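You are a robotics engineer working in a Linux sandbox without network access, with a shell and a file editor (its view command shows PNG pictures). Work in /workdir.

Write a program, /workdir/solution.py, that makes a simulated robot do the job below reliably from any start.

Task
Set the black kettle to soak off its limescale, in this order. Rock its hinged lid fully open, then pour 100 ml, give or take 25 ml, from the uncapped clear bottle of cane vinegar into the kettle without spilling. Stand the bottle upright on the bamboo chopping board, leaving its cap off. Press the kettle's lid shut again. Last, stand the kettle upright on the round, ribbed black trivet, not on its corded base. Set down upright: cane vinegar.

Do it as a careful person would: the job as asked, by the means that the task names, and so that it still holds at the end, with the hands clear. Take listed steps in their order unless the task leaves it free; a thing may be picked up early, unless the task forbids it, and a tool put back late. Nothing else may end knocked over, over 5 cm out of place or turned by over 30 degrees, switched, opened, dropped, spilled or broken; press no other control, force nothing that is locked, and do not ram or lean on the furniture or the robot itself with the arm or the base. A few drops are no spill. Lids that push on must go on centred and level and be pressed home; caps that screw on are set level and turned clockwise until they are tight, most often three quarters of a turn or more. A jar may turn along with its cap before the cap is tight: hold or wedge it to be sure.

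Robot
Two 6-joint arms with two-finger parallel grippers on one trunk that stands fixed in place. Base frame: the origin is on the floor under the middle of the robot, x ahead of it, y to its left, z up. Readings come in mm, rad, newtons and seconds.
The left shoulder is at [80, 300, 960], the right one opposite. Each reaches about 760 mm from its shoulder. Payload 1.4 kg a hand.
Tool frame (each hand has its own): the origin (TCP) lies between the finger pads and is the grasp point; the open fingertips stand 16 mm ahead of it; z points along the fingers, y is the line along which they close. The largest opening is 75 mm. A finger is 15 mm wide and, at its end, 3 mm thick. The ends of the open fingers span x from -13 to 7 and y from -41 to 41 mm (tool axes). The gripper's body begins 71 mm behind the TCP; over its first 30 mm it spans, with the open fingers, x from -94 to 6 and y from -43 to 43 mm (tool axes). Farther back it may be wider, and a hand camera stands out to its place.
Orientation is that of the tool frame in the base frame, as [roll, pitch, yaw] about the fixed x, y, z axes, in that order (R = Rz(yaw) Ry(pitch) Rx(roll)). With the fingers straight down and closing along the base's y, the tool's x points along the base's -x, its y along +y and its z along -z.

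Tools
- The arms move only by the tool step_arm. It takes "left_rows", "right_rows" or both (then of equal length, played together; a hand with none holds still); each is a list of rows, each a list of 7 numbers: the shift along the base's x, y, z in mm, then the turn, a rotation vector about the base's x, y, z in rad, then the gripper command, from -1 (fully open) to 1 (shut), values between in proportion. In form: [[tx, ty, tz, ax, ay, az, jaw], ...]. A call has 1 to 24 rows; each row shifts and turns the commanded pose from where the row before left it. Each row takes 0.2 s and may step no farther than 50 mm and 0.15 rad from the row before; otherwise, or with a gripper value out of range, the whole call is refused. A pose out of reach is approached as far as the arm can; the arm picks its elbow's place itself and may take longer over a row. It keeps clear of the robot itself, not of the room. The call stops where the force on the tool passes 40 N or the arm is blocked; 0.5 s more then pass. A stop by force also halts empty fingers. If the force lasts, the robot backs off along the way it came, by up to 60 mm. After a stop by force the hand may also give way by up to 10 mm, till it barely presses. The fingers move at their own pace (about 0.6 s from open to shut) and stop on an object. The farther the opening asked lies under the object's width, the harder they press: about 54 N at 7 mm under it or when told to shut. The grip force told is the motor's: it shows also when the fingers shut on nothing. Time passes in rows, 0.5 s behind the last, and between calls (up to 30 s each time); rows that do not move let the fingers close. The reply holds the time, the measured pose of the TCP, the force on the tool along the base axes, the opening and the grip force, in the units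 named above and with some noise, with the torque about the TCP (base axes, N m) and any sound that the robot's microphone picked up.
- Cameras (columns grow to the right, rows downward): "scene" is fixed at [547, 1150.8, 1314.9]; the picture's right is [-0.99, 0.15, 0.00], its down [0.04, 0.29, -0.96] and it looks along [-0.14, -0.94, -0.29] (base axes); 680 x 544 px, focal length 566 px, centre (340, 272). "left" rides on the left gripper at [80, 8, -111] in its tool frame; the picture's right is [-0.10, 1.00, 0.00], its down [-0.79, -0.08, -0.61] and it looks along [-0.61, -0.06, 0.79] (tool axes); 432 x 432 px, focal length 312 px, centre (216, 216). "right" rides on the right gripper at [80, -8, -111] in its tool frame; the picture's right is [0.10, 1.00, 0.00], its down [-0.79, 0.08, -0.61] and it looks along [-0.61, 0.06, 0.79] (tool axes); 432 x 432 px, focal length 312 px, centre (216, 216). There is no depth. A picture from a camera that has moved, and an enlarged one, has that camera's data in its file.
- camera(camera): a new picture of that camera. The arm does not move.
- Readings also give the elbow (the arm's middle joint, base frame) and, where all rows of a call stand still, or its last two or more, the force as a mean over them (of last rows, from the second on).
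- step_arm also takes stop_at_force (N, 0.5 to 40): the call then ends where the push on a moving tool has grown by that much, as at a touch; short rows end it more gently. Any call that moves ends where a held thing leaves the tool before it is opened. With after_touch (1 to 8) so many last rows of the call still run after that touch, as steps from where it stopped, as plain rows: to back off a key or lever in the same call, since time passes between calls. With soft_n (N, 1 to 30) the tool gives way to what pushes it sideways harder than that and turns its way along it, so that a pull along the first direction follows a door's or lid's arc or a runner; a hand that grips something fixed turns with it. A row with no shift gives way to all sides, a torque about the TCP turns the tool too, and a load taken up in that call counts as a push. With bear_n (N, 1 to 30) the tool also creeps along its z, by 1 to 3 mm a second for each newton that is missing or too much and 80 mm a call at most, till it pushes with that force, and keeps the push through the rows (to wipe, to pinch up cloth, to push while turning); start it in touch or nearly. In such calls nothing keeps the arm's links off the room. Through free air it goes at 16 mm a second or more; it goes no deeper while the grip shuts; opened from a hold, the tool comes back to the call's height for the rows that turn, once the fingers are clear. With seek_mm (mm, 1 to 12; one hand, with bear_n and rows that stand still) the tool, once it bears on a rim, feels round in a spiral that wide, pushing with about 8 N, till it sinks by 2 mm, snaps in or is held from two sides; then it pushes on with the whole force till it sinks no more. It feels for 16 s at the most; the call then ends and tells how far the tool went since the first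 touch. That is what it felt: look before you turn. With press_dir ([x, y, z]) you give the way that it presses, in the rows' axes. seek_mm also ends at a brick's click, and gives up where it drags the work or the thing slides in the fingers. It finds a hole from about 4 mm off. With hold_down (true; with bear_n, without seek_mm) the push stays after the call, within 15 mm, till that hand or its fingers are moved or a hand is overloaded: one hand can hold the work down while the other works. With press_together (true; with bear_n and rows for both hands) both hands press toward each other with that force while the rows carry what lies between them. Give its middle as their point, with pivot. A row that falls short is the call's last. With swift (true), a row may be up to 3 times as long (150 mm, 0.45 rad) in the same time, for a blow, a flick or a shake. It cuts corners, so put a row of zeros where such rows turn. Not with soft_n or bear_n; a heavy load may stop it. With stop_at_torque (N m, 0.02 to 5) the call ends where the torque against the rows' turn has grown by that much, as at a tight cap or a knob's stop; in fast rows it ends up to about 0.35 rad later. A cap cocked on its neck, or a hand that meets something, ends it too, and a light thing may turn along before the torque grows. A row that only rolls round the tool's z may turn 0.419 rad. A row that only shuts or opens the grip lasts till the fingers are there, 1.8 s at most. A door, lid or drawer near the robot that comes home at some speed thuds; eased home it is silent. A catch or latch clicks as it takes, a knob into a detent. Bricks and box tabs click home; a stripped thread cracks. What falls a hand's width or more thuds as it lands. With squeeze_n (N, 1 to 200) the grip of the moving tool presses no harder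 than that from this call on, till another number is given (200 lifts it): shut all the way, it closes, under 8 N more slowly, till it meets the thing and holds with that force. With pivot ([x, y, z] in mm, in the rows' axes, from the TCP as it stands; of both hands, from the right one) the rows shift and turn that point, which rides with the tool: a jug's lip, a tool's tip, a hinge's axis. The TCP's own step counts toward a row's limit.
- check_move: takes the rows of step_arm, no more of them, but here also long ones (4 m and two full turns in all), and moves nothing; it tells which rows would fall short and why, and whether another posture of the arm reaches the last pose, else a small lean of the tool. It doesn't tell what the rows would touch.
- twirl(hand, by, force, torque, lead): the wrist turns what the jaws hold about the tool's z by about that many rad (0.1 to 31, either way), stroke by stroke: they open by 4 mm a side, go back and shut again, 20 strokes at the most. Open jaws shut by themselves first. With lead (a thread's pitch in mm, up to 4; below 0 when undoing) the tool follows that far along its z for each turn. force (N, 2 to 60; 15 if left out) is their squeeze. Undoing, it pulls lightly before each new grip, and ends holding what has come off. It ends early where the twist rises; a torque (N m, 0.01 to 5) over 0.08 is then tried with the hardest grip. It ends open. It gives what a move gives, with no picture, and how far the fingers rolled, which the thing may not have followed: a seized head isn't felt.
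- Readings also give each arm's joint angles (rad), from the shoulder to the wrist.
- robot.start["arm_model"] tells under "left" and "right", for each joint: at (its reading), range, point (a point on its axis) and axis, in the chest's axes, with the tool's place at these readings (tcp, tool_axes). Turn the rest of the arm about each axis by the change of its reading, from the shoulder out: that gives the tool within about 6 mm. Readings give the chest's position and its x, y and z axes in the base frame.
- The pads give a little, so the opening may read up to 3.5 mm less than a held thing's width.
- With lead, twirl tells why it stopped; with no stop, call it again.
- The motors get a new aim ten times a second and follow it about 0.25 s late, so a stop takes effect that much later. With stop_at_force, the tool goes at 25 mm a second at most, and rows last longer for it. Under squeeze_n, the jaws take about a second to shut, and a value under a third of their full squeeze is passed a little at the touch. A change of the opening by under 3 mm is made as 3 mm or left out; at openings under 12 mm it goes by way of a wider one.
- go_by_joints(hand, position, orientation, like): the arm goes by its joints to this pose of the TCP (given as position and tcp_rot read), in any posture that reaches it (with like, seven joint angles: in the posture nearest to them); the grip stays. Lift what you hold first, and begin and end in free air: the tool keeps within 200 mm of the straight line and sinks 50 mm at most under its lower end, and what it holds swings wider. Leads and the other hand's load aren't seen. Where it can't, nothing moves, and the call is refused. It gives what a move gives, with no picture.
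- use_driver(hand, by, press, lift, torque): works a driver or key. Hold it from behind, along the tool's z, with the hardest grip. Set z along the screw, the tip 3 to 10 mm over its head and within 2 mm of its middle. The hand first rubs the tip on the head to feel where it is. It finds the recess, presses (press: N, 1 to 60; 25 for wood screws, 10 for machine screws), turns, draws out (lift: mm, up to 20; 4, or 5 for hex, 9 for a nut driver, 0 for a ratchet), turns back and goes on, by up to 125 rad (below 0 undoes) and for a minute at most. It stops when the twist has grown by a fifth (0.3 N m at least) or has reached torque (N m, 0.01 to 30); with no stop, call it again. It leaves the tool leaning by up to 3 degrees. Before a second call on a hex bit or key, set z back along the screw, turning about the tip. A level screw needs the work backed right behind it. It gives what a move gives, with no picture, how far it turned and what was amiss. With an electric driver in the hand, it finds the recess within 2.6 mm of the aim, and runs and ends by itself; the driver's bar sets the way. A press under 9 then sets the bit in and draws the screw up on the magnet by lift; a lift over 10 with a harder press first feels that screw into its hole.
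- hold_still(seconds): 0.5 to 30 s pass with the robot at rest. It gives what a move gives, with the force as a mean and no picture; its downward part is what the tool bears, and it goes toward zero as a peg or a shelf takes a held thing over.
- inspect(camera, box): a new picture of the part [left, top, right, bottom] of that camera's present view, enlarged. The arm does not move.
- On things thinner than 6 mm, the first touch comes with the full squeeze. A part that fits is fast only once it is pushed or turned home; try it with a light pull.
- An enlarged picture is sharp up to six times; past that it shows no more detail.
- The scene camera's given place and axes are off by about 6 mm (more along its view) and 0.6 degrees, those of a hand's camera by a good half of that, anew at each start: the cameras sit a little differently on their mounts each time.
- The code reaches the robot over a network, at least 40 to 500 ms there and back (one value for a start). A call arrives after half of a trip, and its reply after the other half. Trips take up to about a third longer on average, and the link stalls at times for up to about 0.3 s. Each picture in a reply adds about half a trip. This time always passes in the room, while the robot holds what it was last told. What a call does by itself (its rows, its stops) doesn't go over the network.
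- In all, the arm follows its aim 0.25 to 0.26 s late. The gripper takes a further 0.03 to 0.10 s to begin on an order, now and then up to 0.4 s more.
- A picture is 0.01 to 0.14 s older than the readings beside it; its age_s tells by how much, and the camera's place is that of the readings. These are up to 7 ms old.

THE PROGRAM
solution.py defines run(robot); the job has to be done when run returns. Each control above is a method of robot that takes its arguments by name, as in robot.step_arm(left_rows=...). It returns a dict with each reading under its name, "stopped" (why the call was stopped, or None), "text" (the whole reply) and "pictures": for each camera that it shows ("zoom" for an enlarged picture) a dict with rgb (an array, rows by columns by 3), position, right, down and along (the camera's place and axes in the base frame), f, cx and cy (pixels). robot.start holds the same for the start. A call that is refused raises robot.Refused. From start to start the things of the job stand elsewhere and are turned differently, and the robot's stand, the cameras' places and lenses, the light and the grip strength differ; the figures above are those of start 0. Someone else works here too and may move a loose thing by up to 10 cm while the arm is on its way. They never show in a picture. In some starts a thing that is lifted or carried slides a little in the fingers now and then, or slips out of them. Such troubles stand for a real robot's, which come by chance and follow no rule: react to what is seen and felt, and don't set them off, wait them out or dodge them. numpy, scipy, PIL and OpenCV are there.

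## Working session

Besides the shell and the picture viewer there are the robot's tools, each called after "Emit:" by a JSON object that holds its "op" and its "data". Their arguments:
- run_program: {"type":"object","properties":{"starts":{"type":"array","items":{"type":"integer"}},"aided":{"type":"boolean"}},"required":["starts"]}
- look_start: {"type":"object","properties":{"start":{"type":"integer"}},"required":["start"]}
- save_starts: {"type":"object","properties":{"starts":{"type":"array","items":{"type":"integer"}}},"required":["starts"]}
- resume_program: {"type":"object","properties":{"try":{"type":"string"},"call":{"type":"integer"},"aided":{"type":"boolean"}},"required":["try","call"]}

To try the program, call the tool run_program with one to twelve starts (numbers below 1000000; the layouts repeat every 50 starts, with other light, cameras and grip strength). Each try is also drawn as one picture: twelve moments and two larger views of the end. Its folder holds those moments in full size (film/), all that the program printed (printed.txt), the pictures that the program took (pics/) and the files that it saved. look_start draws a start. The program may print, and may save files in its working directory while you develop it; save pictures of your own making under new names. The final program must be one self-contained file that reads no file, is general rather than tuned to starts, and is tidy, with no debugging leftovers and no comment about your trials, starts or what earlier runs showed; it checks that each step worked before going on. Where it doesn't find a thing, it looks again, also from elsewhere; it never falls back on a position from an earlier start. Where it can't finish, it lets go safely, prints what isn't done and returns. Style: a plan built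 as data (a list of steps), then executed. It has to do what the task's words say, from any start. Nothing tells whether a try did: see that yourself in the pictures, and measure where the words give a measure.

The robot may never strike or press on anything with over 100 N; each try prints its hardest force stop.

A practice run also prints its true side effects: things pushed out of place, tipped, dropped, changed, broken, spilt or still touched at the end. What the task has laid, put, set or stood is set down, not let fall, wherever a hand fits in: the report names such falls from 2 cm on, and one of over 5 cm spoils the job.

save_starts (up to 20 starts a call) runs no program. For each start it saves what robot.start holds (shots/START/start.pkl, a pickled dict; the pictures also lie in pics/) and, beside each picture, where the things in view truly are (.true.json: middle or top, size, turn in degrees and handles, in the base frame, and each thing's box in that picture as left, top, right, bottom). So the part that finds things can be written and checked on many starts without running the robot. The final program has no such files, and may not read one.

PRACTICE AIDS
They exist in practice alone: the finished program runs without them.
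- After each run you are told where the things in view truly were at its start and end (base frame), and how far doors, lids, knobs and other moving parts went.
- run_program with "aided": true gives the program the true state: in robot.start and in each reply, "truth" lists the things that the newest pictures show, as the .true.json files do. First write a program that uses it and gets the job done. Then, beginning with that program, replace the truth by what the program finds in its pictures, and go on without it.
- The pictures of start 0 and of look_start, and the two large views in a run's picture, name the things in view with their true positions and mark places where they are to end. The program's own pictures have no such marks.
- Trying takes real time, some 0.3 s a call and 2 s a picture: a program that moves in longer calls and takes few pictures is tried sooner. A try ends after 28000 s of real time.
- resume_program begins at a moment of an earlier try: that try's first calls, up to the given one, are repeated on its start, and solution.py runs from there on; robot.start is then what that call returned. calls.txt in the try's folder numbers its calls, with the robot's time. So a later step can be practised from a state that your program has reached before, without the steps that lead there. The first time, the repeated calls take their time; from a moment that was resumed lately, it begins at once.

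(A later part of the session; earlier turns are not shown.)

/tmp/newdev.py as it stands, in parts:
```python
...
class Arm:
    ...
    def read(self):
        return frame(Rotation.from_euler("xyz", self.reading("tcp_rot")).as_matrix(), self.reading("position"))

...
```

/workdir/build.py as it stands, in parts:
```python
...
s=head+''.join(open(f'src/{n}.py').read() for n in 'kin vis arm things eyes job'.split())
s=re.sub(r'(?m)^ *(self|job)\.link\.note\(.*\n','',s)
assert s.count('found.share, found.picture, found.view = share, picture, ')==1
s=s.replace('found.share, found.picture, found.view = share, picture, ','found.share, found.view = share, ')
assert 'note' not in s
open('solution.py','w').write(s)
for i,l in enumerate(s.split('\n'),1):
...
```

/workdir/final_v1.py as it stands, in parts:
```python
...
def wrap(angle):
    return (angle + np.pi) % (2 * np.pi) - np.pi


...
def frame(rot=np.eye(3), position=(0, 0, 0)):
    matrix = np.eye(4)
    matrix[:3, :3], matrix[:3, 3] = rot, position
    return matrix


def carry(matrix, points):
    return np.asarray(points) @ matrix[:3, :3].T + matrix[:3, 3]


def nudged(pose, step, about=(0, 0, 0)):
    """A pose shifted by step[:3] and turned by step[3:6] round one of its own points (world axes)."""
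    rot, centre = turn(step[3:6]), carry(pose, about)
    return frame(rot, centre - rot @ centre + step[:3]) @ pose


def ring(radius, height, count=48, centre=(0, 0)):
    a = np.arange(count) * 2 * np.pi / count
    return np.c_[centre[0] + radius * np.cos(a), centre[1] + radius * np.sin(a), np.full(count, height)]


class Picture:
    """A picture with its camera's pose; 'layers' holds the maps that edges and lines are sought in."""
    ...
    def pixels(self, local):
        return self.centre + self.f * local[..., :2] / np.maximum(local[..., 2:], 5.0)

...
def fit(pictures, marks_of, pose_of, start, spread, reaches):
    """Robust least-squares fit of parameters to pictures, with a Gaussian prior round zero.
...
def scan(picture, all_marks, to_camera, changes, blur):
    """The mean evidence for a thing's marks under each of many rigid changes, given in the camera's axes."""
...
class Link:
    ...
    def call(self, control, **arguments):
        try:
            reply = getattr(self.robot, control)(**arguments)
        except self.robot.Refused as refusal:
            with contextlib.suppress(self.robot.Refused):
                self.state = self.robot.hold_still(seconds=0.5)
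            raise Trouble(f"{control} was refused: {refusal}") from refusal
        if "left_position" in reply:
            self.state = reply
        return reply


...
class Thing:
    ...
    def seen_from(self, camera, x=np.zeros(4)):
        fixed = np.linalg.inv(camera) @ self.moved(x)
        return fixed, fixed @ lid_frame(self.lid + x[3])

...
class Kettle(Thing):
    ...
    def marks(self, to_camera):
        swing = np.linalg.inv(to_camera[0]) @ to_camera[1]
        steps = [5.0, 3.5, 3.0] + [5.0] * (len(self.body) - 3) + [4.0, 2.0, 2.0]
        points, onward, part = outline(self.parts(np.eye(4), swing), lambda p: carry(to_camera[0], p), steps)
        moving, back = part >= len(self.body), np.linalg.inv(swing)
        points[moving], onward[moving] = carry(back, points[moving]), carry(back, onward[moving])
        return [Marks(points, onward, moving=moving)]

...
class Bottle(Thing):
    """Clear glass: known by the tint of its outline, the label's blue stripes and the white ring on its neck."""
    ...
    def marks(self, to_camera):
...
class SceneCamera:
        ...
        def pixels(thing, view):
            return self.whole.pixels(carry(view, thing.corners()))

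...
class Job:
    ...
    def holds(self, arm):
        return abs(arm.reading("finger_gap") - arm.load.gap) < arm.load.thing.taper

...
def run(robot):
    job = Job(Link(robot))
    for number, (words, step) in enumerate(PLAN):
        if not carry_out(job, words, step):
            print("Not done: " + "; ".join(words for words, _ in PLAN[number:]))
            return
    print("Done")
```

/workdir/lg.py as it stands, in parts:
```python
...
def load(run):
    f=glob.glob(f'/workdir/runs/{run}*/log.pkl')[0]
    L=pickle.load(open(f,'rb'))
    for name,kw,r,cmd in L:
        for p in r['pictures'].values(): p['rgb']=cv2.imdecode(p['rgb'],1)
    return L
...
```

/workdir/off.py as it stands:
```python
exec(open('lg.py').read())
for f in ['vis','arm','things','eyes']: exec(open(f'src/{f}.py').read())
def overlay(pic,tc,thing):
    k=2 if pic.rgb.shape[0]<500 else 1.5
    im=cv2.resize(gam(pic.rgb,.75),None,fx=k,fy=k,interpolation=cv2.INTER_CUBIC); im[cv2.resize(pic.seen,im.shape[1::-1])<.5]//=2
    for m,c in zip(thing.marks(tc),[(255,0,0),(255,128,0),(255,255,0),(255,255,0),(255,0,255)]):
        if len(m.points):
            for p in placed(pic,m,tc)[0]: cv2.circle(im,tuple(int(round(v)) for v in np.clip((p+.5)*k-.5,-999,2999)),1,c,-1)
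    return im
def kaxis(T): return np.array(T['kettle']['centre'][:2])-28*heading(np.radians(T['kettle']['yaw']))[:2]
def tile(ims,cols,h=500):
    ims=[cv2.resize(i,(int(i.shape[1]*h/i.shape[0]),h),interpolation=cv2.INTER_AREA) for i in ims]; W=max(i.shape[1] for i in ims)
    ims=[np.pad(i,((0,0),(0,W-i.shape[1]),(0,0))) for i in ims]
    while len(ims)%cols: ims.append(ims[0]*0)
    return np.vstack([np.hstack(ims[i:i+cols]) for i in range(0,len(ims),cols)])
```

Emit:
{"op": "run_program", "data": {"starts": [30,31,32,33,34,35,36,37,38,39], "aided": false}}

```text
start 30: the program ran to its end; ended at 488 s after 301 calls; force stops 0; side effects: none; picture: runs/044_start30/film.png
truly, at the start (base frame, mm): kettle lid middle [592.0, -325.0, 1099.0], turned to -0.0 degrees (shut 0.0, open 82.0); cane vinegar bottle middle [750.0, 38.0, 1001.0], turned -173.0 degrees; kettle middle [574.0, -346.0, 998.0], turned -129.0 degrees; trivet top [580.0, -60.0, 918.0], turned -90.0 degrees; kettle switch middle [484.0, -304.0, 922.0], turned to -0.0 degrees (shut 0.0, open 14.0); spotted baking dish middle [600.0, 400.0, 939.0], turned -105.0 degrees; browned chicken thigh middle [584.0, 440.0, 946.0], turned -90.0 degrees; browned chicken drumstick middle [630.0, 364.0, 947.0], turned -90.0 degrees; bottle cap middle [600.0, 90.0, 909.0], turned -90.0 degrees; trivet middle [580.0, -60.0, 909.0], turned -90.0 degrees; bamboo chopping board middle [665.0, 369.0, 914.0], turned -92.0 degrees; mug middle [580.0, -560.0, 947.0], turned -150.0 degrees; crockery cupboard door middle [505.0, 187.0, 510.0], turned to 0.0 degrees (shut 0.0, open 94.0)
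truly, at the end (base frame, mm): kettle lid middle [585.0, -64.0, 1117.0], turned to -0.0 degrees (shut 0.0, open 82.0); cane vinegar bottle middle [736.0, 221.0, 1019.0], turned -171.0 degrees; kettle middle [588.0, -92.0, 1016.0], turned -83.0 degrees; kettle switch middle [495.0, -127.0, 940.0], turned to 0.0 degrees (shut 0.0, open 14.0)
truly, parts that move: kettle lid turns from 0 (shut) to 82 (open) degrees: -0 at the start, -0 to 82 on the way, -0 at the end; kettle switch turns from 0 (shut) to 14 (open) degrees: -0 at the start, -0 to -0 on the way, 0 at the end; crockery cupboard door turns from 0 (shut) to 94 (open) degrees: 0 at the start, 0 to 0 on the way, 0 at the end
Trouble with 'pass the bottle to the pouring hand by way of the trivet': the left arm stopped: stopped in row 6 (left hand): the held thing left the tool; the commanded pose is now the measured one
Poured 98 ml by weight
Done

start 31: the program ran to its end; ended at 440 s after 276 calls; force stops 0; side effects: none; picture: runs/044_start31/film.png
truly, at the start (base frame, mm): kettle lid middle [458.0, -196.0, 1099.0], turned to -0.0 degrees (shut 0.0, open 82.0); cane vinegar bottle middle [639.0, 153.0, 1001.0], turned 12.0 degrees; kettle middle [469.0, -222.0, 998.0], turned -66.0 degrees; chopping board top [560.0, 470.0, 918.0], turned -90.0 degrees; kettle switch middle [391.0, -283.0, 922.0], turned to -0.0 degrees (shut 0.0, open 14.0); bottle cap middle [500.0, 190.0, 909.0], turned -90.0 degrees; spotted baking dish middle [500.0, 500.0, 939.0], turned -105.0 degrees; browned chicken drumstick middle [530.0, 464.0, 947.0], turned -90.0 degrees; trivet middle [453.0, 34.0, 909.0], turned -177.0 degrees; browned chicken thigh middle [484.0, 540.0, 946.0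], turned -90.0 degrees; bamboo chopping board middle [565.0, 469.0, 914.0], turned -92.0 degrees; crockery cupboard door middle [405.0, 287.0, 510.0], turned to 0.0 degrees (shut 0.0, open 94.0)
truly, at the end (base frame, mm): kettle lid middle [460.0, 20.0, 1117.0], turned to -0.0 degrees (shut 0.0, open 82.0); cane vinegar bottle middle [658.0, 320.0, 1019.0], turned 28.0 degrees; kettle middle [471.0, -6.0, 1016.0], turned -66.0 degrees; chopping board top [560.0, 470.0, 918.0], turned -90.0 degrees; mug middle [480.0, -460.0, 947.0], turned -150.0 degrees; browned chicken thigh middle [484.0, 540.0, 946.0], turned -90.0 degrees
truly, parts that move: kettle lid turns from 0 (shut) to 82 (open) degrees: -0 at the start, -0 to 82 on the way, -0 at the end; kettle switch turns from 0 (shut) to 14 (open) degrees: -0 at the start, -0 to -0 on the way, 0 at the end; crockery cupboard door turns from 0 (shut) to 94 (open) degrees: 0 at the start, 0 to 0 on the way, 0 at the end
Poured 108 ml by weight
Done

start 32: the program ran to its end; ended at 455 s after 288 calls; force stops 0; side effects: none; picture: runs/044_start32/film.png
truly, at the start (base frame, mm): kettle lid middle [582.0, -269.0, 1099.0], turned to -0.0 degrees (shut 0.0, open 82.0); cane vinegar bottle middle [652.0, -71.0, 1001.0], turned 138.0 degrees; kettle middle [558.0, -284.0, 998.0], turned -148.0 degrees; trivet top [498.0, -41.0, 918.0], turned -178.0 degrees; kettle switch middle [487.0, -214.0, 922.0], turned to -0.0 degrees (shut 0.0, open 14.0); spotted baking dish middle [550.0, 450.0, 939.0], turned -105.0 degrees; bottle cap middle [550.0, 140.0, 909.0], turned -90.0 degrees; browned chicken thigh middle [534.0, 490.0, 946.0], turned -90.0 degrees; browned chicken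 drumstick middle [580.0, 414.0, 947.0], turned -90.0 degrees; trivet middle [498.0, -41.0, 909.0], turned -178.0 degrees; bamboo chopping board middle [615.0, 419.0, 914.0], turned -92.0 degrees; crockery cupboard door middle [455.0, 237.0, 510.0], turned to 0.0 degrees (shut 0.0, open 94.0)
truly, at the end (base frame, mm): kettle lid middle [505.0, -51.0, 1117.0], turned to -0.0 degrees (shut 0.0, open 82.0); cane vinegar bottle middle [677.0, 272.0, 1019.0], turned 166.0 degrees; kettle middle [517.0, -76.0, 1016.0], turned -64.0 degrees; kettle switch middle [441.0, -140.0, 940.0], turned to 0.0 degrees (shut 0.0, open 14.0); mug middle [530.0, -510.0, 947.0], turned -150.0 degrees
truly, parts that move: kettle lid turns from 0 (shut) to 82 (open) degrees: -0 at the start, -0 to 82 on the way, -0 at the end; kettle switch turns from 0 (shut) to 14 (open) degrees: -0 at the start, -0 to -0 on the way, 0 at the end; crockery cupboard door turns from 0 (shut) to 94 (open) degrees: 0 at the start, 0 to 0 on the way, 0 at the end
Poured 90 ml by weight
Done

start 33: the program ran to its end; ended at 644 s after 372 calls; force stops 0; side effects: none; picture: runs/044_start33/film.png
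truly, at the start (base frame, mm): kettle lid middle [468.0, -218.0, 1099.0], turned to -0.0 degrees (shut 0.0, open 82.0); cane vinegar bottle middle [632.0, 135.0, 1001.0], turned 78.0 degrees; kettle middle [490.0, -235.0, 998.0], turned -37.0 degrees; chopping board top [560.0, 470.0, 918.0], turned -90.0 degrees; trivet top [480.0, 40.0, 918.0], turned -90.0 degrees; mug middle [480.0, -460.0, 947.0], turned -150.0 degrees; bottle cap middle [500.0, 190.0, 909.0], turned -90.0 degrees; spotted baking dish middle [500.0, 500.0, 939.0], turned -105.0 degrees; browned chicken drumstick middle [530.0, 464.0, 947.0], turned -90.0 degrees; trivet middle [480.0, 40.0, 909.0], turned -90.0 degrees; browned chicken thigh middle [484.0, 540.0, 946.0], turned -90.0 degrees; bamboo chopping board middle [565.0, 469.0, 914.0], turned -92.0 degrees; crockery cupboard door middle [405.0, 287.0, 510.0], turned to 0.0 degrees (shut 0.0, open 94.0)
truly, at the end (base frame, mm): kettle lid middle [487.0, 33.0, 1117.0], turned to -0.0 degrees (shut 0.0, open 82.0); cane vinegar bottle middle [676.0, 324.0, 1019.0], turned 106.0 degrees; kettle middle [495.0, 6.0, 1016.0], turned -73.0 degrees; chopping board top [560.0, 470.0, 918.0], turned -90.0 degrees; mug middle [480.0, -460.0, 947.0], turned -150.0 degrees; kettle switch middle [410.0, -45.0, 940.0], turned to 0.0 degrees (shut 0.0, open 14.0); browned chicken thigh middle [484.0, 540.0, 946.0], turned -90.0 degrees
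truly, parts that move: kettle lid turns from 0 (shut) to 82 (open) degrees: -0 at the start, -0 to 82 on the way, -0 at the end; crockery cupboard door turns from 0 (shut) to 94 (open) degrees: 0 at the start, 0 to 0 on the way, 0 at the end; kettle switch turns from 0 (shut) to 14 (open) degrees: -0 at the start, -0 to -0 on the way, 0 at the end
Trouble with 'pass the bottle to the pouring hand by way of the trivet': the left arm stopped: stopped in row 5 (left hand): the held thing left the tool; the commanded pose is now the measured one
Trouble with 'pass the bottle to the pouring hand by way of the trivet': the left arm stopped: stopped in row 6 (left hand): the held thing left the tool; the commanded pose is now the measured one
Trouble with 'pour 100 ml of vinegar into the kettle': the bottle has slid in the fingers
Poured 90 ml by weight
Done

start 34: the program ran to its end; ended at 563 s after 312 calls; force stops 0; side effects: none; picture: runs/044_start34/film.png
truly, at the start (base frame, mm): kettle lid middle [596.0, -331.0, 1099.0], turned to -0.0 degrees (shut 0.0, open 82.0); cane vinegar bottle middle [733.0, 47.0, 1001.0], turned 141.0 degrees; kettle middle [580.0, -308.0, 998.0], turned 128.0 degrees; chopping board top [660.0, 370.0, 918.0], turned -90.0 degrees; trivet top [578.0, -38.0, 918.0], turned -93.0 degrees; spotted baking dish middle [600.0, 400.0, 939.0], turned -105.0 degrees; browned chicken thigh middle [584.0, 440.0, 946.0], turned -90.0 degrees; kettle switch middle [641.0, -230.0, 922.0], turned to -0.0 degrees (shut 0.0, open 14.0); browned chicken drumstick middle [630.0, 364.0, 947.0], turned -90.0 degrees; bottle cap middle [600.0, 90.0, 909.0], turned -90.0 degrees; bamboo chopping board middle [665.0, 369.0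, 914.0], turned -92.0 degrees; trivet middle [578.0, -38.0, 909.0], turned -93.0 degrees; crockery cupboard door middle [505.0, 187.0, 510.0], turned to 0.0 degrees (shut 0.0, open 94.0)
truly, at the end (base frame, mm): kettle lid middle [585.0, -49.0, 1117.0], turned to -0.0 degrees (shut 0.0, open 82.0); cane vinegar bottle middle [759.0, 224.0, 1019.0], turned 157.0 degrees; kettle middle [590.0, -77.0, 1016.0], turned -79.0 degrees; chopping board top [660.0, 370.0, 918.0], turned -90.0 degrees; kettle switch middle [500.0, -119.0, 940.0], turned to 0.0 degrees (shut 0.0, open 14.0)
truly, parts that move: kettle lid turns from 0 (shut) to 82 (open) degrees: -0 at the start, -0 to 82 on the way, -0 at the end; kettle switch turns from 0 (shut) to 14 (open) degrees: -0 at the start, -0 to -0 on the way, 0 at the end; crockery cupboard door turns from 0 (shut) to 94 (open) degrees: 0 at the start, 0 to 0 on the way, 0 at the end
Poured 93 ml by weight
Done

start 35: the program ran to its end; ended at 480 s after 300 calls; force stops 0; side effects: none; picture: runs/044_start35/film.png
truly, at the start (base frame, mm): kettle lid middle [520.0, -263.0, 1099.0], turned to -0.0 degrees (shut 0.0, open 82.0); cane vinegar bottle middle [666.0, 100.0, 1001.0], turned -65.0 degrees; kettle middle [524.0, -235.0, 998.0], turned 83.0 degrees; chopping board top [610.0, 420.0, 918.0], turned -90.0 degrees; trivet top [511.0, -10.0, 918.0], turned -89.0 degrees; bottle cap middle [550.0, 140.0, 909.0], turned -90.0 degrees; spotted baking dish middle [550.0, 450.0, 939.0], turned -105.0 degrees; browned chicken thigh middle [534.0, 490.0, 946.0], turned -90.0 degrees; mug middle [530.0, -510.0, 947.0], turned -150.0 degrees; browned chicken drumstick middle [580.0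, 414.0, 947.0], turned -90.0 degrees; kettle switch middle [623.0, -223.0, 922.0], turned to -0.0 degrees (shut 0.0, open 14.0); bamboo chopping board middle [615.0, 419.0, 914.0], turned -92.0 degrees; trivet middle [511.0, -10.0, 909.0], turned -89.0 degrees; crockery cupboard door middle [455.0, 237.0, 510.0], turned to 0.0 degrees (shut 0.0, open 94.0)
truly, at the end (base frame, mm): kettle lid middle [515.0, -21.0, 1117.0], turned to -0.0 degrees (shut 0.0, open 82.0); cane vinegar bottle middle [658.0, 270.0, 1019.0], turned -50.0 degrees; kettle middle [522.0, -48.0, 1016.0], turned -74.0 degrees; chopping board top [610.0, 420.0, 918.0], turned -90.0 degrees; kettle switch middle [436.0, -98.0, 940.0], turned to 0.0 degrees (shut 0.0, open 14.0); mug middle [530.0, -510.0, 947.0], turned -150.0 degrees
truly, parts that move: kettle lid turns from 0 (shut) to 82 (open) degrees: -0 at the start, -0 to 82 on the way, -0 at the end; kettle switch turns from 0 (shut) to 14 (open) degrees: -0 at the start, -0 to -0 on the way, 0 at the end; crockery cupboard door turns from 0 (shut) to 94 (open) degrees: 0 at the start, 0 to 0 on the way, 0 at the end
Poured 108 ml by weight
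Done

start 36: the program ran to its end; ended at 480 s after 317 calls; force stops 0; side effects: none; picture: runs/044_start36/film.png
truly, at the start (base frame, mm): kettle lid middle [523.0, -229.0, 1099.0], turned to -0.0 degrees (shut 0.0, open 82.0); cane vinegar bottle middle [574.0, 151.0, 1001.0], turned -113.0 degrees; kettle middle [495.0, -229.0, 998.0], turned -178.0 degrees; chopping board top [560.0, 470.0, 918.0], turned -90.0 degrees; trivet top [478.0, -5.0, 918.0], turned -1.0 degrees; bottle cap middle [500.0, 190.0, 909.0], turned -90.0 degrees; kettle switch middle [468.0, -133.0, 922.0], turned to -0.0 degrees (shut 0.0, open 14.0); mug middle [480.0, -460.0, 947.0], turned -150.0 degrees; spotted baking dish middle [500.0, 500.0, 939.0], turned -105.0 degrees; browned chicken drumstick middle [530.0, 464.0, 947.0], turned -90.0 degrees; browned chicken thigh middle [484.0, 540.0, 946.0], turned -90.0 degrees; bamboo chopping board middle [565.0, 469.0, 914.0], turned -92.0 degrees; trivet middle [478.0, -5.0, 909.0], turned -1.0 degrees; crockery cupboard door middle [405.0, 287.0, 510.0], turned to 0.0 degrees (shut 0.0, open 94.0); under counter fridge door middle [388.0, -245.0, 441.0], turned to 0.0 degrees (shut 0.0, open 112.0)
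truly, at the end (base frame, mm): kettle lid middle [489.0, -12.0, 1117.0], turned to -0.0 degrees (shut 0.0, open 82.0); cane vinegar bottle middle [664.0, 332.0, 1019.0], turned -95.0 degrees; kettle middle [499.0, -38.0, 1016.0], turned -69.0 degrees; chopping board top [560.0, 470.0, 918.0], turned -90.0 degrees; kettle switch middle [418.0, -96.0, 940.0], turned to 0.0 degrees (shut 0.0, open 14.0); mug middle [480.0, -460.0, 947.0], turned -150.0 degrees; browned chicken thigh middle [484.0, 540.0, 946.0], turned -90.0 degrees
truly, parts that move: kettle lid turns from 0 (shut) to 82 (open) degrees: -0 at the start, -0 to 82 on the way, -0 at the end; kettle switch turns from 0 (shut) to 14 (open) degrees: -0 at the start, -0 to -0 on the way, 0 at the end; crockery cupboard door turns from 0 (shut) to 94 (open) degrees: 0 at the start, 0 to 0 on the way, 0 at the end; under counter fridge door turns from 0 (shut) to 112 (open) degrees: 0 at the start, 0 to 0 on the way, 0 at the end
Trouble with 'pass the bottle to the pouring hand by way of the trivet': the left arm stopped: stopped in row 5 (left hand): the held thing left the tool; the commanded pose is now the measured one
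Poured 95 ml by weight
Done

start 37: the program ran to its end; ended at 472 s after 294 calls; force stops 0; side effects: none; picture: runs/044_start37/film.png
truly, at the start (base frame, mm): kettle lid middle [434.0, -134.0, 1099.0], turned to -0.0 degrees (shut 0.0, open 82.0); cane vinegar bottle middle [638.0, 197.0, 1001.0], turned 32.0 degrees; kettle middle [462.0, -131.0, 998.0], turned 6.0 degrees; chopping board top [560.0, 520.0, 918.0], turned -90.0 degrees; trivet top [463.0, 85.0, 918.0], turned -99.0 degrees; bottle cap middle [500.0, 240.0, 909.0], turned -90.0 degrees; kettle switch middle [497.0, -225.0, 922.0], turned to -0.0 degrees (shut 0.0, open 14.0); mug middle [480.0, -410.0, 947.0], turned -150.0 degrees; trivet middle [463.0, 85.0, 909.0], turned -99.0 degrees; spotted baking dish middle [500.0, 550.0, 939.0], turned -105.0 degrees; browned chicken drumstick middle [530.0, 514.0, 947.0], turned -90.0 degrees; bamboo chopping board middle [565.0, 519.0, 914.0], turned -92.0 degrees; browned chicken thigh middle [484.0, 590.0, 946.0], turned -90.0 degrees; crockery cupboard door middle [405.0, 337.0, 510.0], turned to 0.0 degrees (shut 0.0, open 94.0); kettle base middle [749.0, -337.0, 911.0], turned 180.0 degrees
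truly, at the end (base frame, mm): kettle lid middle [468.0, 76.0, 1117.0], turned to -0.0 degrees (shut 0.0, open 82.0); cane vinegar bottle middle [622.0, 373.0, 1019.0], turned 47.0 degrees; kettle middle [477.0, 49.0, 1016.0], turned -71.0 degrees; chopping board top [560.0, 520.0, 918.0], turned -90.0 degrees; mug middle [480.0, -410.0, 947.0], turned -150.0 degrees
truly, parts that move: kettle lid turns from 0 (shut) to 82 (open) degrees: -0 at the start, -0 to 82 on the way, -0 at the end; kettle switch turns from 0 (shut) to 14 (open) degrees: -0 at the start, -0 to -0 on the way, 0 at the end; crockery cupboard door turns from 0 (shut) to 94 (open) degrees: 0 at the start, 0 to 0 on the way, 0 at the end
Poured 93 ml by weight
Done

start 38: the program ran to its end; ended at 516 s after 317 calls; force stops 0; side effects: none; picture: runs/044_start38/film.png
truly, at the start (base frame, mm): kettle lid middle [575.0, -283.0, 1099.0], turned to -0.0 degrees (shut 0.0, open 82.0); cane vinegar bottle middle [671.0, 42.0, 1001.0], turned -92.0 degrees; kettle middle [584.0, -256.0, 998.0], turned 71.0 degrees; trivet top [530.0, -10.0, 918.0], turned -90.0 degrees; spotted baking dish middle [550.0, 450.0, 939.0], turned -105.0 degrees; bottle cap middle [550.0, 140.0, 909.0], turned -90.0 degrees; browned chicken thigh middle [534.0, 490.0, 946.0], turned -90.0 degrees; browned chicken drumstick middle [580.0, 414.0, 947.0], turned -90.0 degrees; bamboo chopping board middle [615.0, 419.0, 914.0], turned -92.0 degrees; trivet middle [530.0, -10.0, 909.0], turned -90.0 degrees; kettle switch middle [683.0, -265.0, 922.0], turned to -0.0 degrees (shut 0.0, open 14.0); crockery cupboard door middle [455.0, 237.0, 510.0], turned to 0.0 degrees (shut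 0.0, open 94.0)
truly, at the end (base frame, mm): kettle lid middle [541.0, -22.0, 1117.0], turned to -0.0 degrees (shut 0.0, open 82.0); cane vinegar bottle middle [670.0, 271.0, 1019.0], turned -73.0 degrees; kettle middle [547.0, -49.0, 1016.0], turned -76.0 degrees; kettle switch middle [459.0, -96.0, 940.0], turned to 0.0 degrees (shut 0.0, open 14.0); mug middle [530.0, -510.0, 947.0], turned -150.0 degrees
truly, parts that move: kettle lid turns from 0 (shut) to 82 (open) degrees: -0 at the start, -0 to 82 on the way, -0 at the end; kettle switch turns from 0 (shut) to 14 (open) degrees: -0 at the start, -0 to -0 on the way, 0 at the end; crockery cupboard door turns from 0 (shut) to 94 (open) degrees: 0 at the start, 0 to 0 on the way, 0 at the end
Poured 98 ml by weight
Done

start 39: the program ran to its end; ended at 538 s after 298 calls; force stops 0; side effects: none; picture: runs/044_start39/film.png
truly, at the start (base frame, mm): kettle lid middle [494.0, -221.0, 1099.0], turned to -0.0 degrees (shut 0.0, open 82.0); cane vinegar bottle middle [632.0, 153.0, 1001.0], turned 87.0 degrees; kettle middle [468.0, -210.0, 998.0], turned 158.0 degrees; trivet top [480.0, 40.0, 918.0], turned -90.0 degrees; bottle cap middle [500.0, 190.0, 909.0], turned -90.0 degrees; mug middle [480.0, -460.0, 947.0], turned -150.0 degrees; kettle switch middle [482.0, -112.0, 922.0], turned to -0.0 degrees (shut 0.0, open 14.0); spotted baking dish middle [500.0, 500.0, 939.0], turned -105.0 degrees; browned chicken drumstick middle [530.0, 464.0, 947.0], turned -90.0 degrees; browned chicken thigh middle [484.0, 540.0, 946.0], turned -90.0 degrees; bamboo chopping board middle [565.0, 469.0, 914.0], turned -92.0 degrees; trivet middle [480.0, 40.0, 909.0],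 turned -90.0 degrees; crockery cupboard door middle [405.0, 287.0, 510.0], turned to 0.0 degrees (shut 0.0, open 94.0)
truly, at the end (base frame, mm): kettle lid middle [489.0, 32.0, 1117.0], turned to -0.0 degrees (shut 0.0, open 82.0); cane vinegar bottle middle [642.0, 318.0, 1019.0], turned 111.0 degrees; kettle middle [504.0, 9.0, 1016.0], turned -56.0 degrees; mug middle [480.0, -460.0, 947.0], turned -150.0 degrees; kettle switch middle [437.0, -65.0, 940.0], turned to 0.0 degrees (shut 0.0, open 14.0); browned chicken thigh middle [484.0, 540.0, 946.0], turned -90.0 degrees
truly, parts that move: kettle lid turns from 0 (shut) to 82 (open) degrees: -0 at the start, -0 to 82 on the way, -0 at the end; kettle switch turns from 0 (shut) to 14 (open) degrees: -0 at the start, -0 to -0 on the way, 0 at the end; crockery cupboard door turns from 0 (shut) to 94 (open) degrees: 0 at the start, 0 to 0 on the way, 0 at the end
Poured 100 ml by weight
Done
```

```bash
cd /workdir && cat lev.py; ls runs/044_start31/pics | head -8; ls runs/044_start31/pics | wc -l; cat runs/044_start31/pics/$(ls runs/044_start31/pics | grep json | sed -n 8p) | head -c 600; head -12 runs/044_start31/calls.txt | cut -c1-150
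```

```text
exec(open('off.py').read())
def ruler(p,foot,k=2.2,box=None,pose=None):
    """crop round an upright bottle with a mm ruler on the near wall"""
    pic=Picture(p); b=Bottle(); b.pose=frame(position=foot)
    cam=pic.pose
    best=None
    here=b.seen_from(cam); span=np.arange(-30,31,2.)
    ch=np.array([frame(position=(u,v,0)) for u in span for v in span]); sc=scan(pic,b.marks(here),here,ch,2.0)
    c=ch[np.argmax(sc)]; tc0=c@here[0]
    x,sh=fit([(pic,b.marks,lambda x:[nudged(tc0,x,(0,0,100))]*2)],np.zeros(6),[5,5,12,.03,.03,.03],(6,4,3,2,1.5,1))
    tc=nudged(tc0,x,(0,0,100)); eye=np.linalg.inv(tc)[:3,3]; a=np.arctan2(eye[1],eye[0])
    P=pic.pixels(carry(tc,np.vstack([ring(40,-5),ring(40,135)]))); lo=P.min(0).astype(int); hi=P.max(0).astype(int)
    k=700/(hi-lo)[1]
    M=np.array([[k,0,-k*lo[0]],[0,k,-k*lo[1]]],float); im=cv2.warpAffine(gam(pic.rgb,.8),M,(int(k*(hi-lo)[0]),700),flags=cv2.INTER_CUBIC)
    for z in range(0,131,5):
        for da in (-1.2,-.6,0,.6,1.2):
            q=(pic.pixels(carry(tc,[28*np.cos(a+da),28*np.sin(a+da),z]))-lo)*k; cv2.circle(im,tuple(q.round().astype(int)),2 if z%10==0 else 1,(255,0,0),-1)
        if z%10==0: cv2.putText(im,str(z),tuple((q+(8,4)).astype(int)) if 0 else (2,int(((pic.pixels(carry(tc,[28*np.cos(a),28*np.sin(a),z]))-lo)*k)[1])+4),0,.45,(255,255,0),1)
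    return im,sh
if __name__=='__main__':
    L=loadp(sys.argv[1]); ims=[]
    for i in map(int,sys.argv[2:]):
        p=list(L[i][2]['pictures'].values())[0]; T=truthof(L,i+1); c=np.array(T['cane vinegar bottle']['centre'])-101.5*Z
        im,sh=ruler(p,c); print(i,c,sh); ims.append(im)
    save('a.png',tile(ims,len(ims),700))
000_left.json
000_left.png
000_right.json
000_right.png
000_scene.json
000_scene.png
003_right.json
003_right.png
112
{"position": [285.7, 1105.2, 1549.4], "right": [-0.9853, -0.1709, 0.0], "down": [-0.086, 0.4961, -0.864], "along": [0.1476, -0.8513, -0.5035], "f": 1132.4, "cx": 504.1, "cy": 342.3, "age_s": 0.115}1 1.0 s step_arm
2 4.7 s step_arm
3 4.8 s camera
4 6.1 s step_arm
5 9.9 s step_arm
6 10.0 s camera
7 13.9 s step_arm
8 14.0 s inspect
9 14.3 s inspect
10 15.2 s inspect
11 15.9 s inspect
12 16.3 s inspect
```

View /workdir/runs/044_start33/film.png

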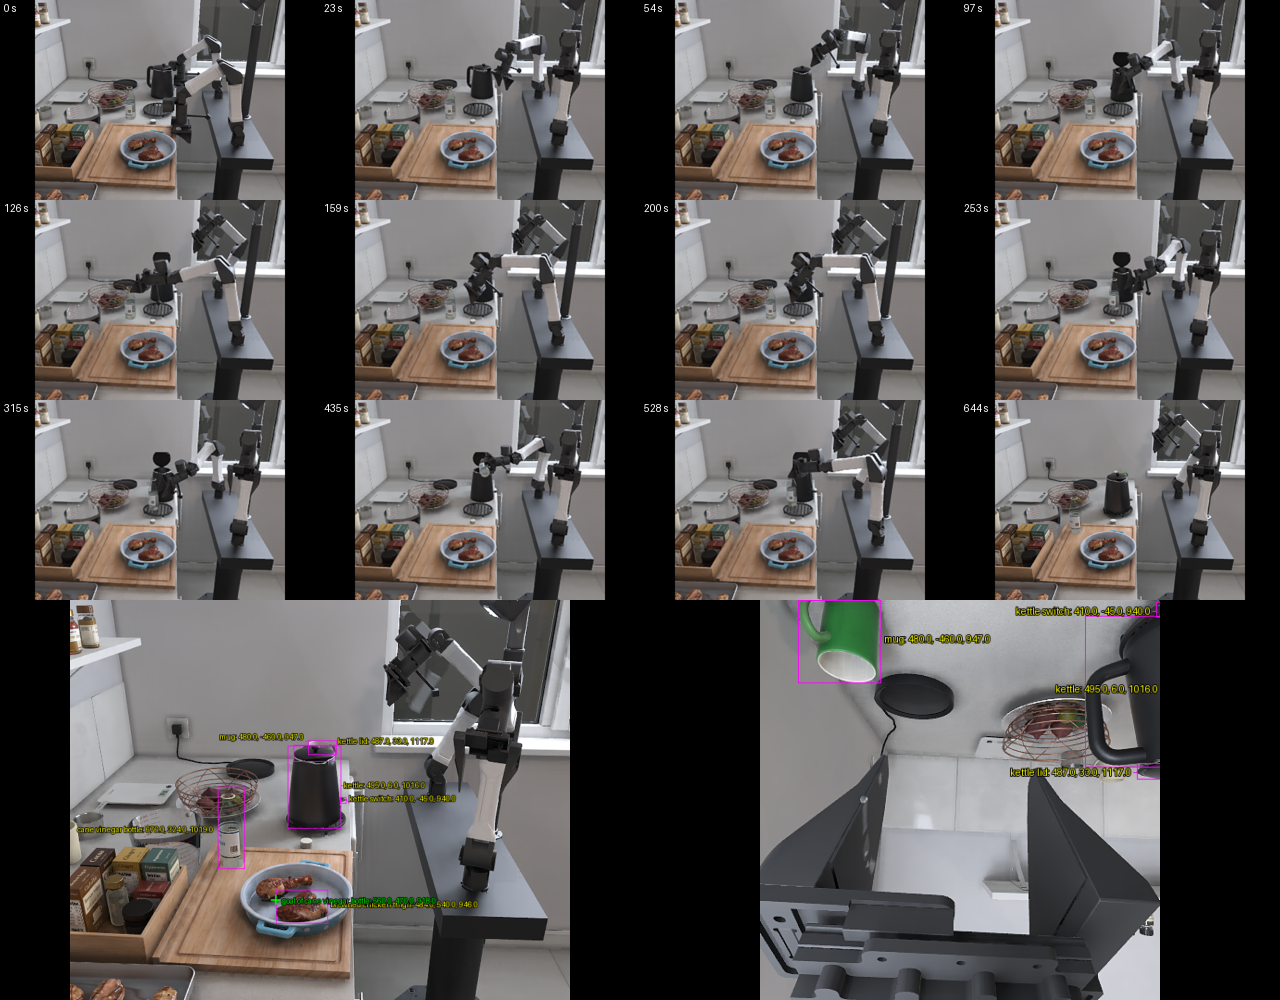

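```bash
cd /workdir && cat > lv3.py <<'E'
import sys,json,glob,os,numpy as np,cv2
from final_v1 import *
GAP=120.
def gam(a,g): return (255*(a/255.)**g).astype(np.uint8)
def pose_in(pic,foot):
    b=Bottle(); b.pose=frame(position=foot); here=b.seen_from(pic.pose); span=np.arange(-44,45,2.)
    ch=np.array([frame(position=(u,v,0)) for u in span for v in span]); sc=scan(pic,b.marks(here),here,ch,2.0)
    tc0=ch[np.argmax(sc)]@here[0]
    x,sh=fit([pic],b.marks,lambda x:[nudged(tc0,x,(0,0,100))]*2,np.zeros(6),[5,5,12,.03,.03,.03],(6,4,3,2,1.5,1))
    return nudged(tc0,x,(0,0,100)),sh
def ruler(pic,tc,H=640):
    eye=np.linalg.inv(tc)[:3,3]; a=np.arctan2(eye[1],eye[0])
    P=pic.pixels(carry(tc,np.vstack([ring(38,10),ring(38,130)]))); lo=P.min(0).astype(int); hi=P.max(0).astype(int)
    k=H/(hi-lo)[1]
    im=cv2.warpAffine(gam(pic.rgb,.8),np.array([[k,0,-k*lo[0]],[0,k,-k*lo[1]]],float),(int(k*(hi-lo)[0]),H),flags=cv2.INTER_CUBIC)
    l,h=np.percentile(im,(3,99)); im=np.clip((im-l)*255./(h-l),0,255).astype(np.uint8)
    for z in range(10,131,5):
        for da in (-1.2,-.6,0,.6,1.2):
            q=(pic.pixels(carry(tc,[28*np.cos(a+da),28*np.sin(a+da),z]))-lo)*k; cv2.circle(im,tuple(q.round().astype(int)),2 if z%10==0 else 1,(255,0,0),-1)
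        if z%10==0: cv2.putText(im,str(z),(2,int(((pic.pixels(carry(tc,[28*np.cos(a),28*np.sin(a),z]))-lo)*k)[1])+4),0,.5,(255,255,0),2)
    return im
def rad(p): return np.degrees(np.arctan2(p[1]-300,p[0]-60))
def both(run,s,t,e):
    calls=[l.split() for l in open(f'runs/{run}/calls.txt')]; holds=[int(c[0]) for c in calls if c[3]=='hold_still']
    t=(t[0]+18,t[1]); ty=s[2]+rad(t)-rad(s)
    spots=[[(s[0],s[1],900,s[2]),(*t,918,ty)],[(*t,918,e[2]-rad(e)+rad(t)),(e[0],e[1],918,e[2])]]
    ims=[]
    for k in (0,1):
        C=[]
        for f in glob.glob(f'runs/{run}/pics/*.json'):
            i=int(os.path.basename(f)[:3])
            if 'true' in f or (i>holds[0] if k==0 else i<holds[-1]): continue
            p={a:np.array(b) for a,b in json.load(open(f)).items()}
            for *foot,yaw in spots[k]:
                d=p['position']-foot-60*Z; res=p['f']/np.linalg.norm(d); loc=-np.array([p['right'],p['down'],p['along']])@d
                u=(loc[:2]/loc[2]*p['f']+(p['cx'],p['cy'])); size=cv2.imread(f[:-4]+'png').shape[1::-1] if res>.9 else (1,1)
                if res<.9 or loc[2]<0 or (u/size).min()<.12 or (u/size).max()>.88: continue
                off=abs(np.degrees(wrap(np.arctan2(d[1],d[0])-np.radians(yaw+GAP)))); C.append((max(off,25)-4*min(res,2.5),off,i,f,foot))
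        for _,off,i,f,foot in sorted(C):
            p=json.load(open(f)); p['rgb']=cv2.imread(f[:-4]+'png')[:,:,::-1].copy(); pic=Picture(p); tc,sh=pose_in(pic,np.array(foot,float))
            if sh>.55: break
        im=ruler(pic,tc); cv2.putText(im,f'{run[9:]} {"before" if k==0 else "after"}',(40,20),0,.6,(0,255,0),2); ims.append(im); print(run,i,round(off),round(sh,2),end='; ')
    return ims
def sheet(runs,name):
    ims=sum([both(*r) for r in runs],[]); W=300
    ims=[cv2.resize(im,(W,640)) for im in ims]; ims+=[0*ims[0]]*(-len(ims)%6)
    cv2.imwrite(name,np.vstack([np.hstack(ims[i:i+6]) for i in range(0,len(ims),6)])[:,:,::-1])
if __name__=='__main__':
    D={30:((750,38,-173),(580,-60),(736,221,-171)),31:((639,153,12),(453,34),(658,320,28)),32:((652,-71,138),(498,-41),(677,272,166)),33:((632,135,78),(480,40),(676,324,106)),34:((733,47,141),(578,-38),(759,224,157)),35:((666,100,-65),(511,-10),(658,270,-50)),36:((574,151,-113),(478,-5),(664,332,-95)),37:((638,197,32),(463,85),(622,373,47)),38:((671,42,-92),(530,-10),(670,271,-73)),39:((632,153,87),(480,40),(642,318,111))}
    R=[(f'044_start{k}',*v) for k,v in D.items()]
    sheet(R[:6],'v/lv_a.png'); sheet(R[6:],'v/lv_b.png')
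E
python3 lv3.py
```

```text
044_start30 150 90 0.63; 044_start30 254 78 0.57; 044_start31 95 14 0.58; 044_start31 316 33 0.63; 044_start32 95 109 0.64; 044_start32 236 39 0.57; 044_start33 171 29 0.62; 044_start33 320 21 0.57; 044_start34 117 102 0.75; 044_start34 271 102 0.59; 044_start35 16 9 0.83; 044_start35 342 13 0.71; 044_start36 17 77 0.86; 044_start36 360 63 0.79; 044_start37 93 18 0.6; 044_start37 242 21 0.62; 044_start38 16 49 0.74; 044_start38 361 26 0.71; 044_start39 147 29 0.65; 044_start39 247 21 0.75; 
```

```bash
cd /workdir && python3 - <<'E'
s=open('lv3.py').read()
s=s.replace("""    t=(t[0]+18""","""    shots=[int(c[0]) for c in calls if c[3] in('camera','inspect')]; files=sorted(f for f in glob.glob(f'runs/{run}/pics/*.json') if 'true' not in f and not os.path.basename(f).startswith('000'))
    assert len(shots)==len(files),(len(shots),len(files))
    t=(t[0]+18""")
s=s.replace("""        for f in glob.glob(f'runs/{run}/pics/*.json'):
            i=int(os.path.basename(f)[:3])
""","""        for i,f in zip(shots,files):
""")
open('lv3.py','w').write(s)
E
python3 lv3.py
```

```text
044_start30 123 90 0.63; 044_start30 217 78 0.57; 044_start31 77 14 0.58; 044_start31 276 33 0.63; 044_start32 76 109 0.64; 044_start32 200 39 0.57; 044_start33 141 29 0.62; 044_start33 278 21 0.57; 044_start34 92 102 0.75; 044_start34 230 102 0.59; 044_start35 13 9 0.83; 044_start35 300 13 0.71; 044_start36 14 77 0.86; 044_start36 317 63 0.79; 044_start37 74 18 0.6; 044_start37 205 21 0.62; 044_start38 13 49 0.74; 044_start38 317 26 0.71; 044_start39 120 29 0.65; 044_start39 210 21 0.75; 
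```

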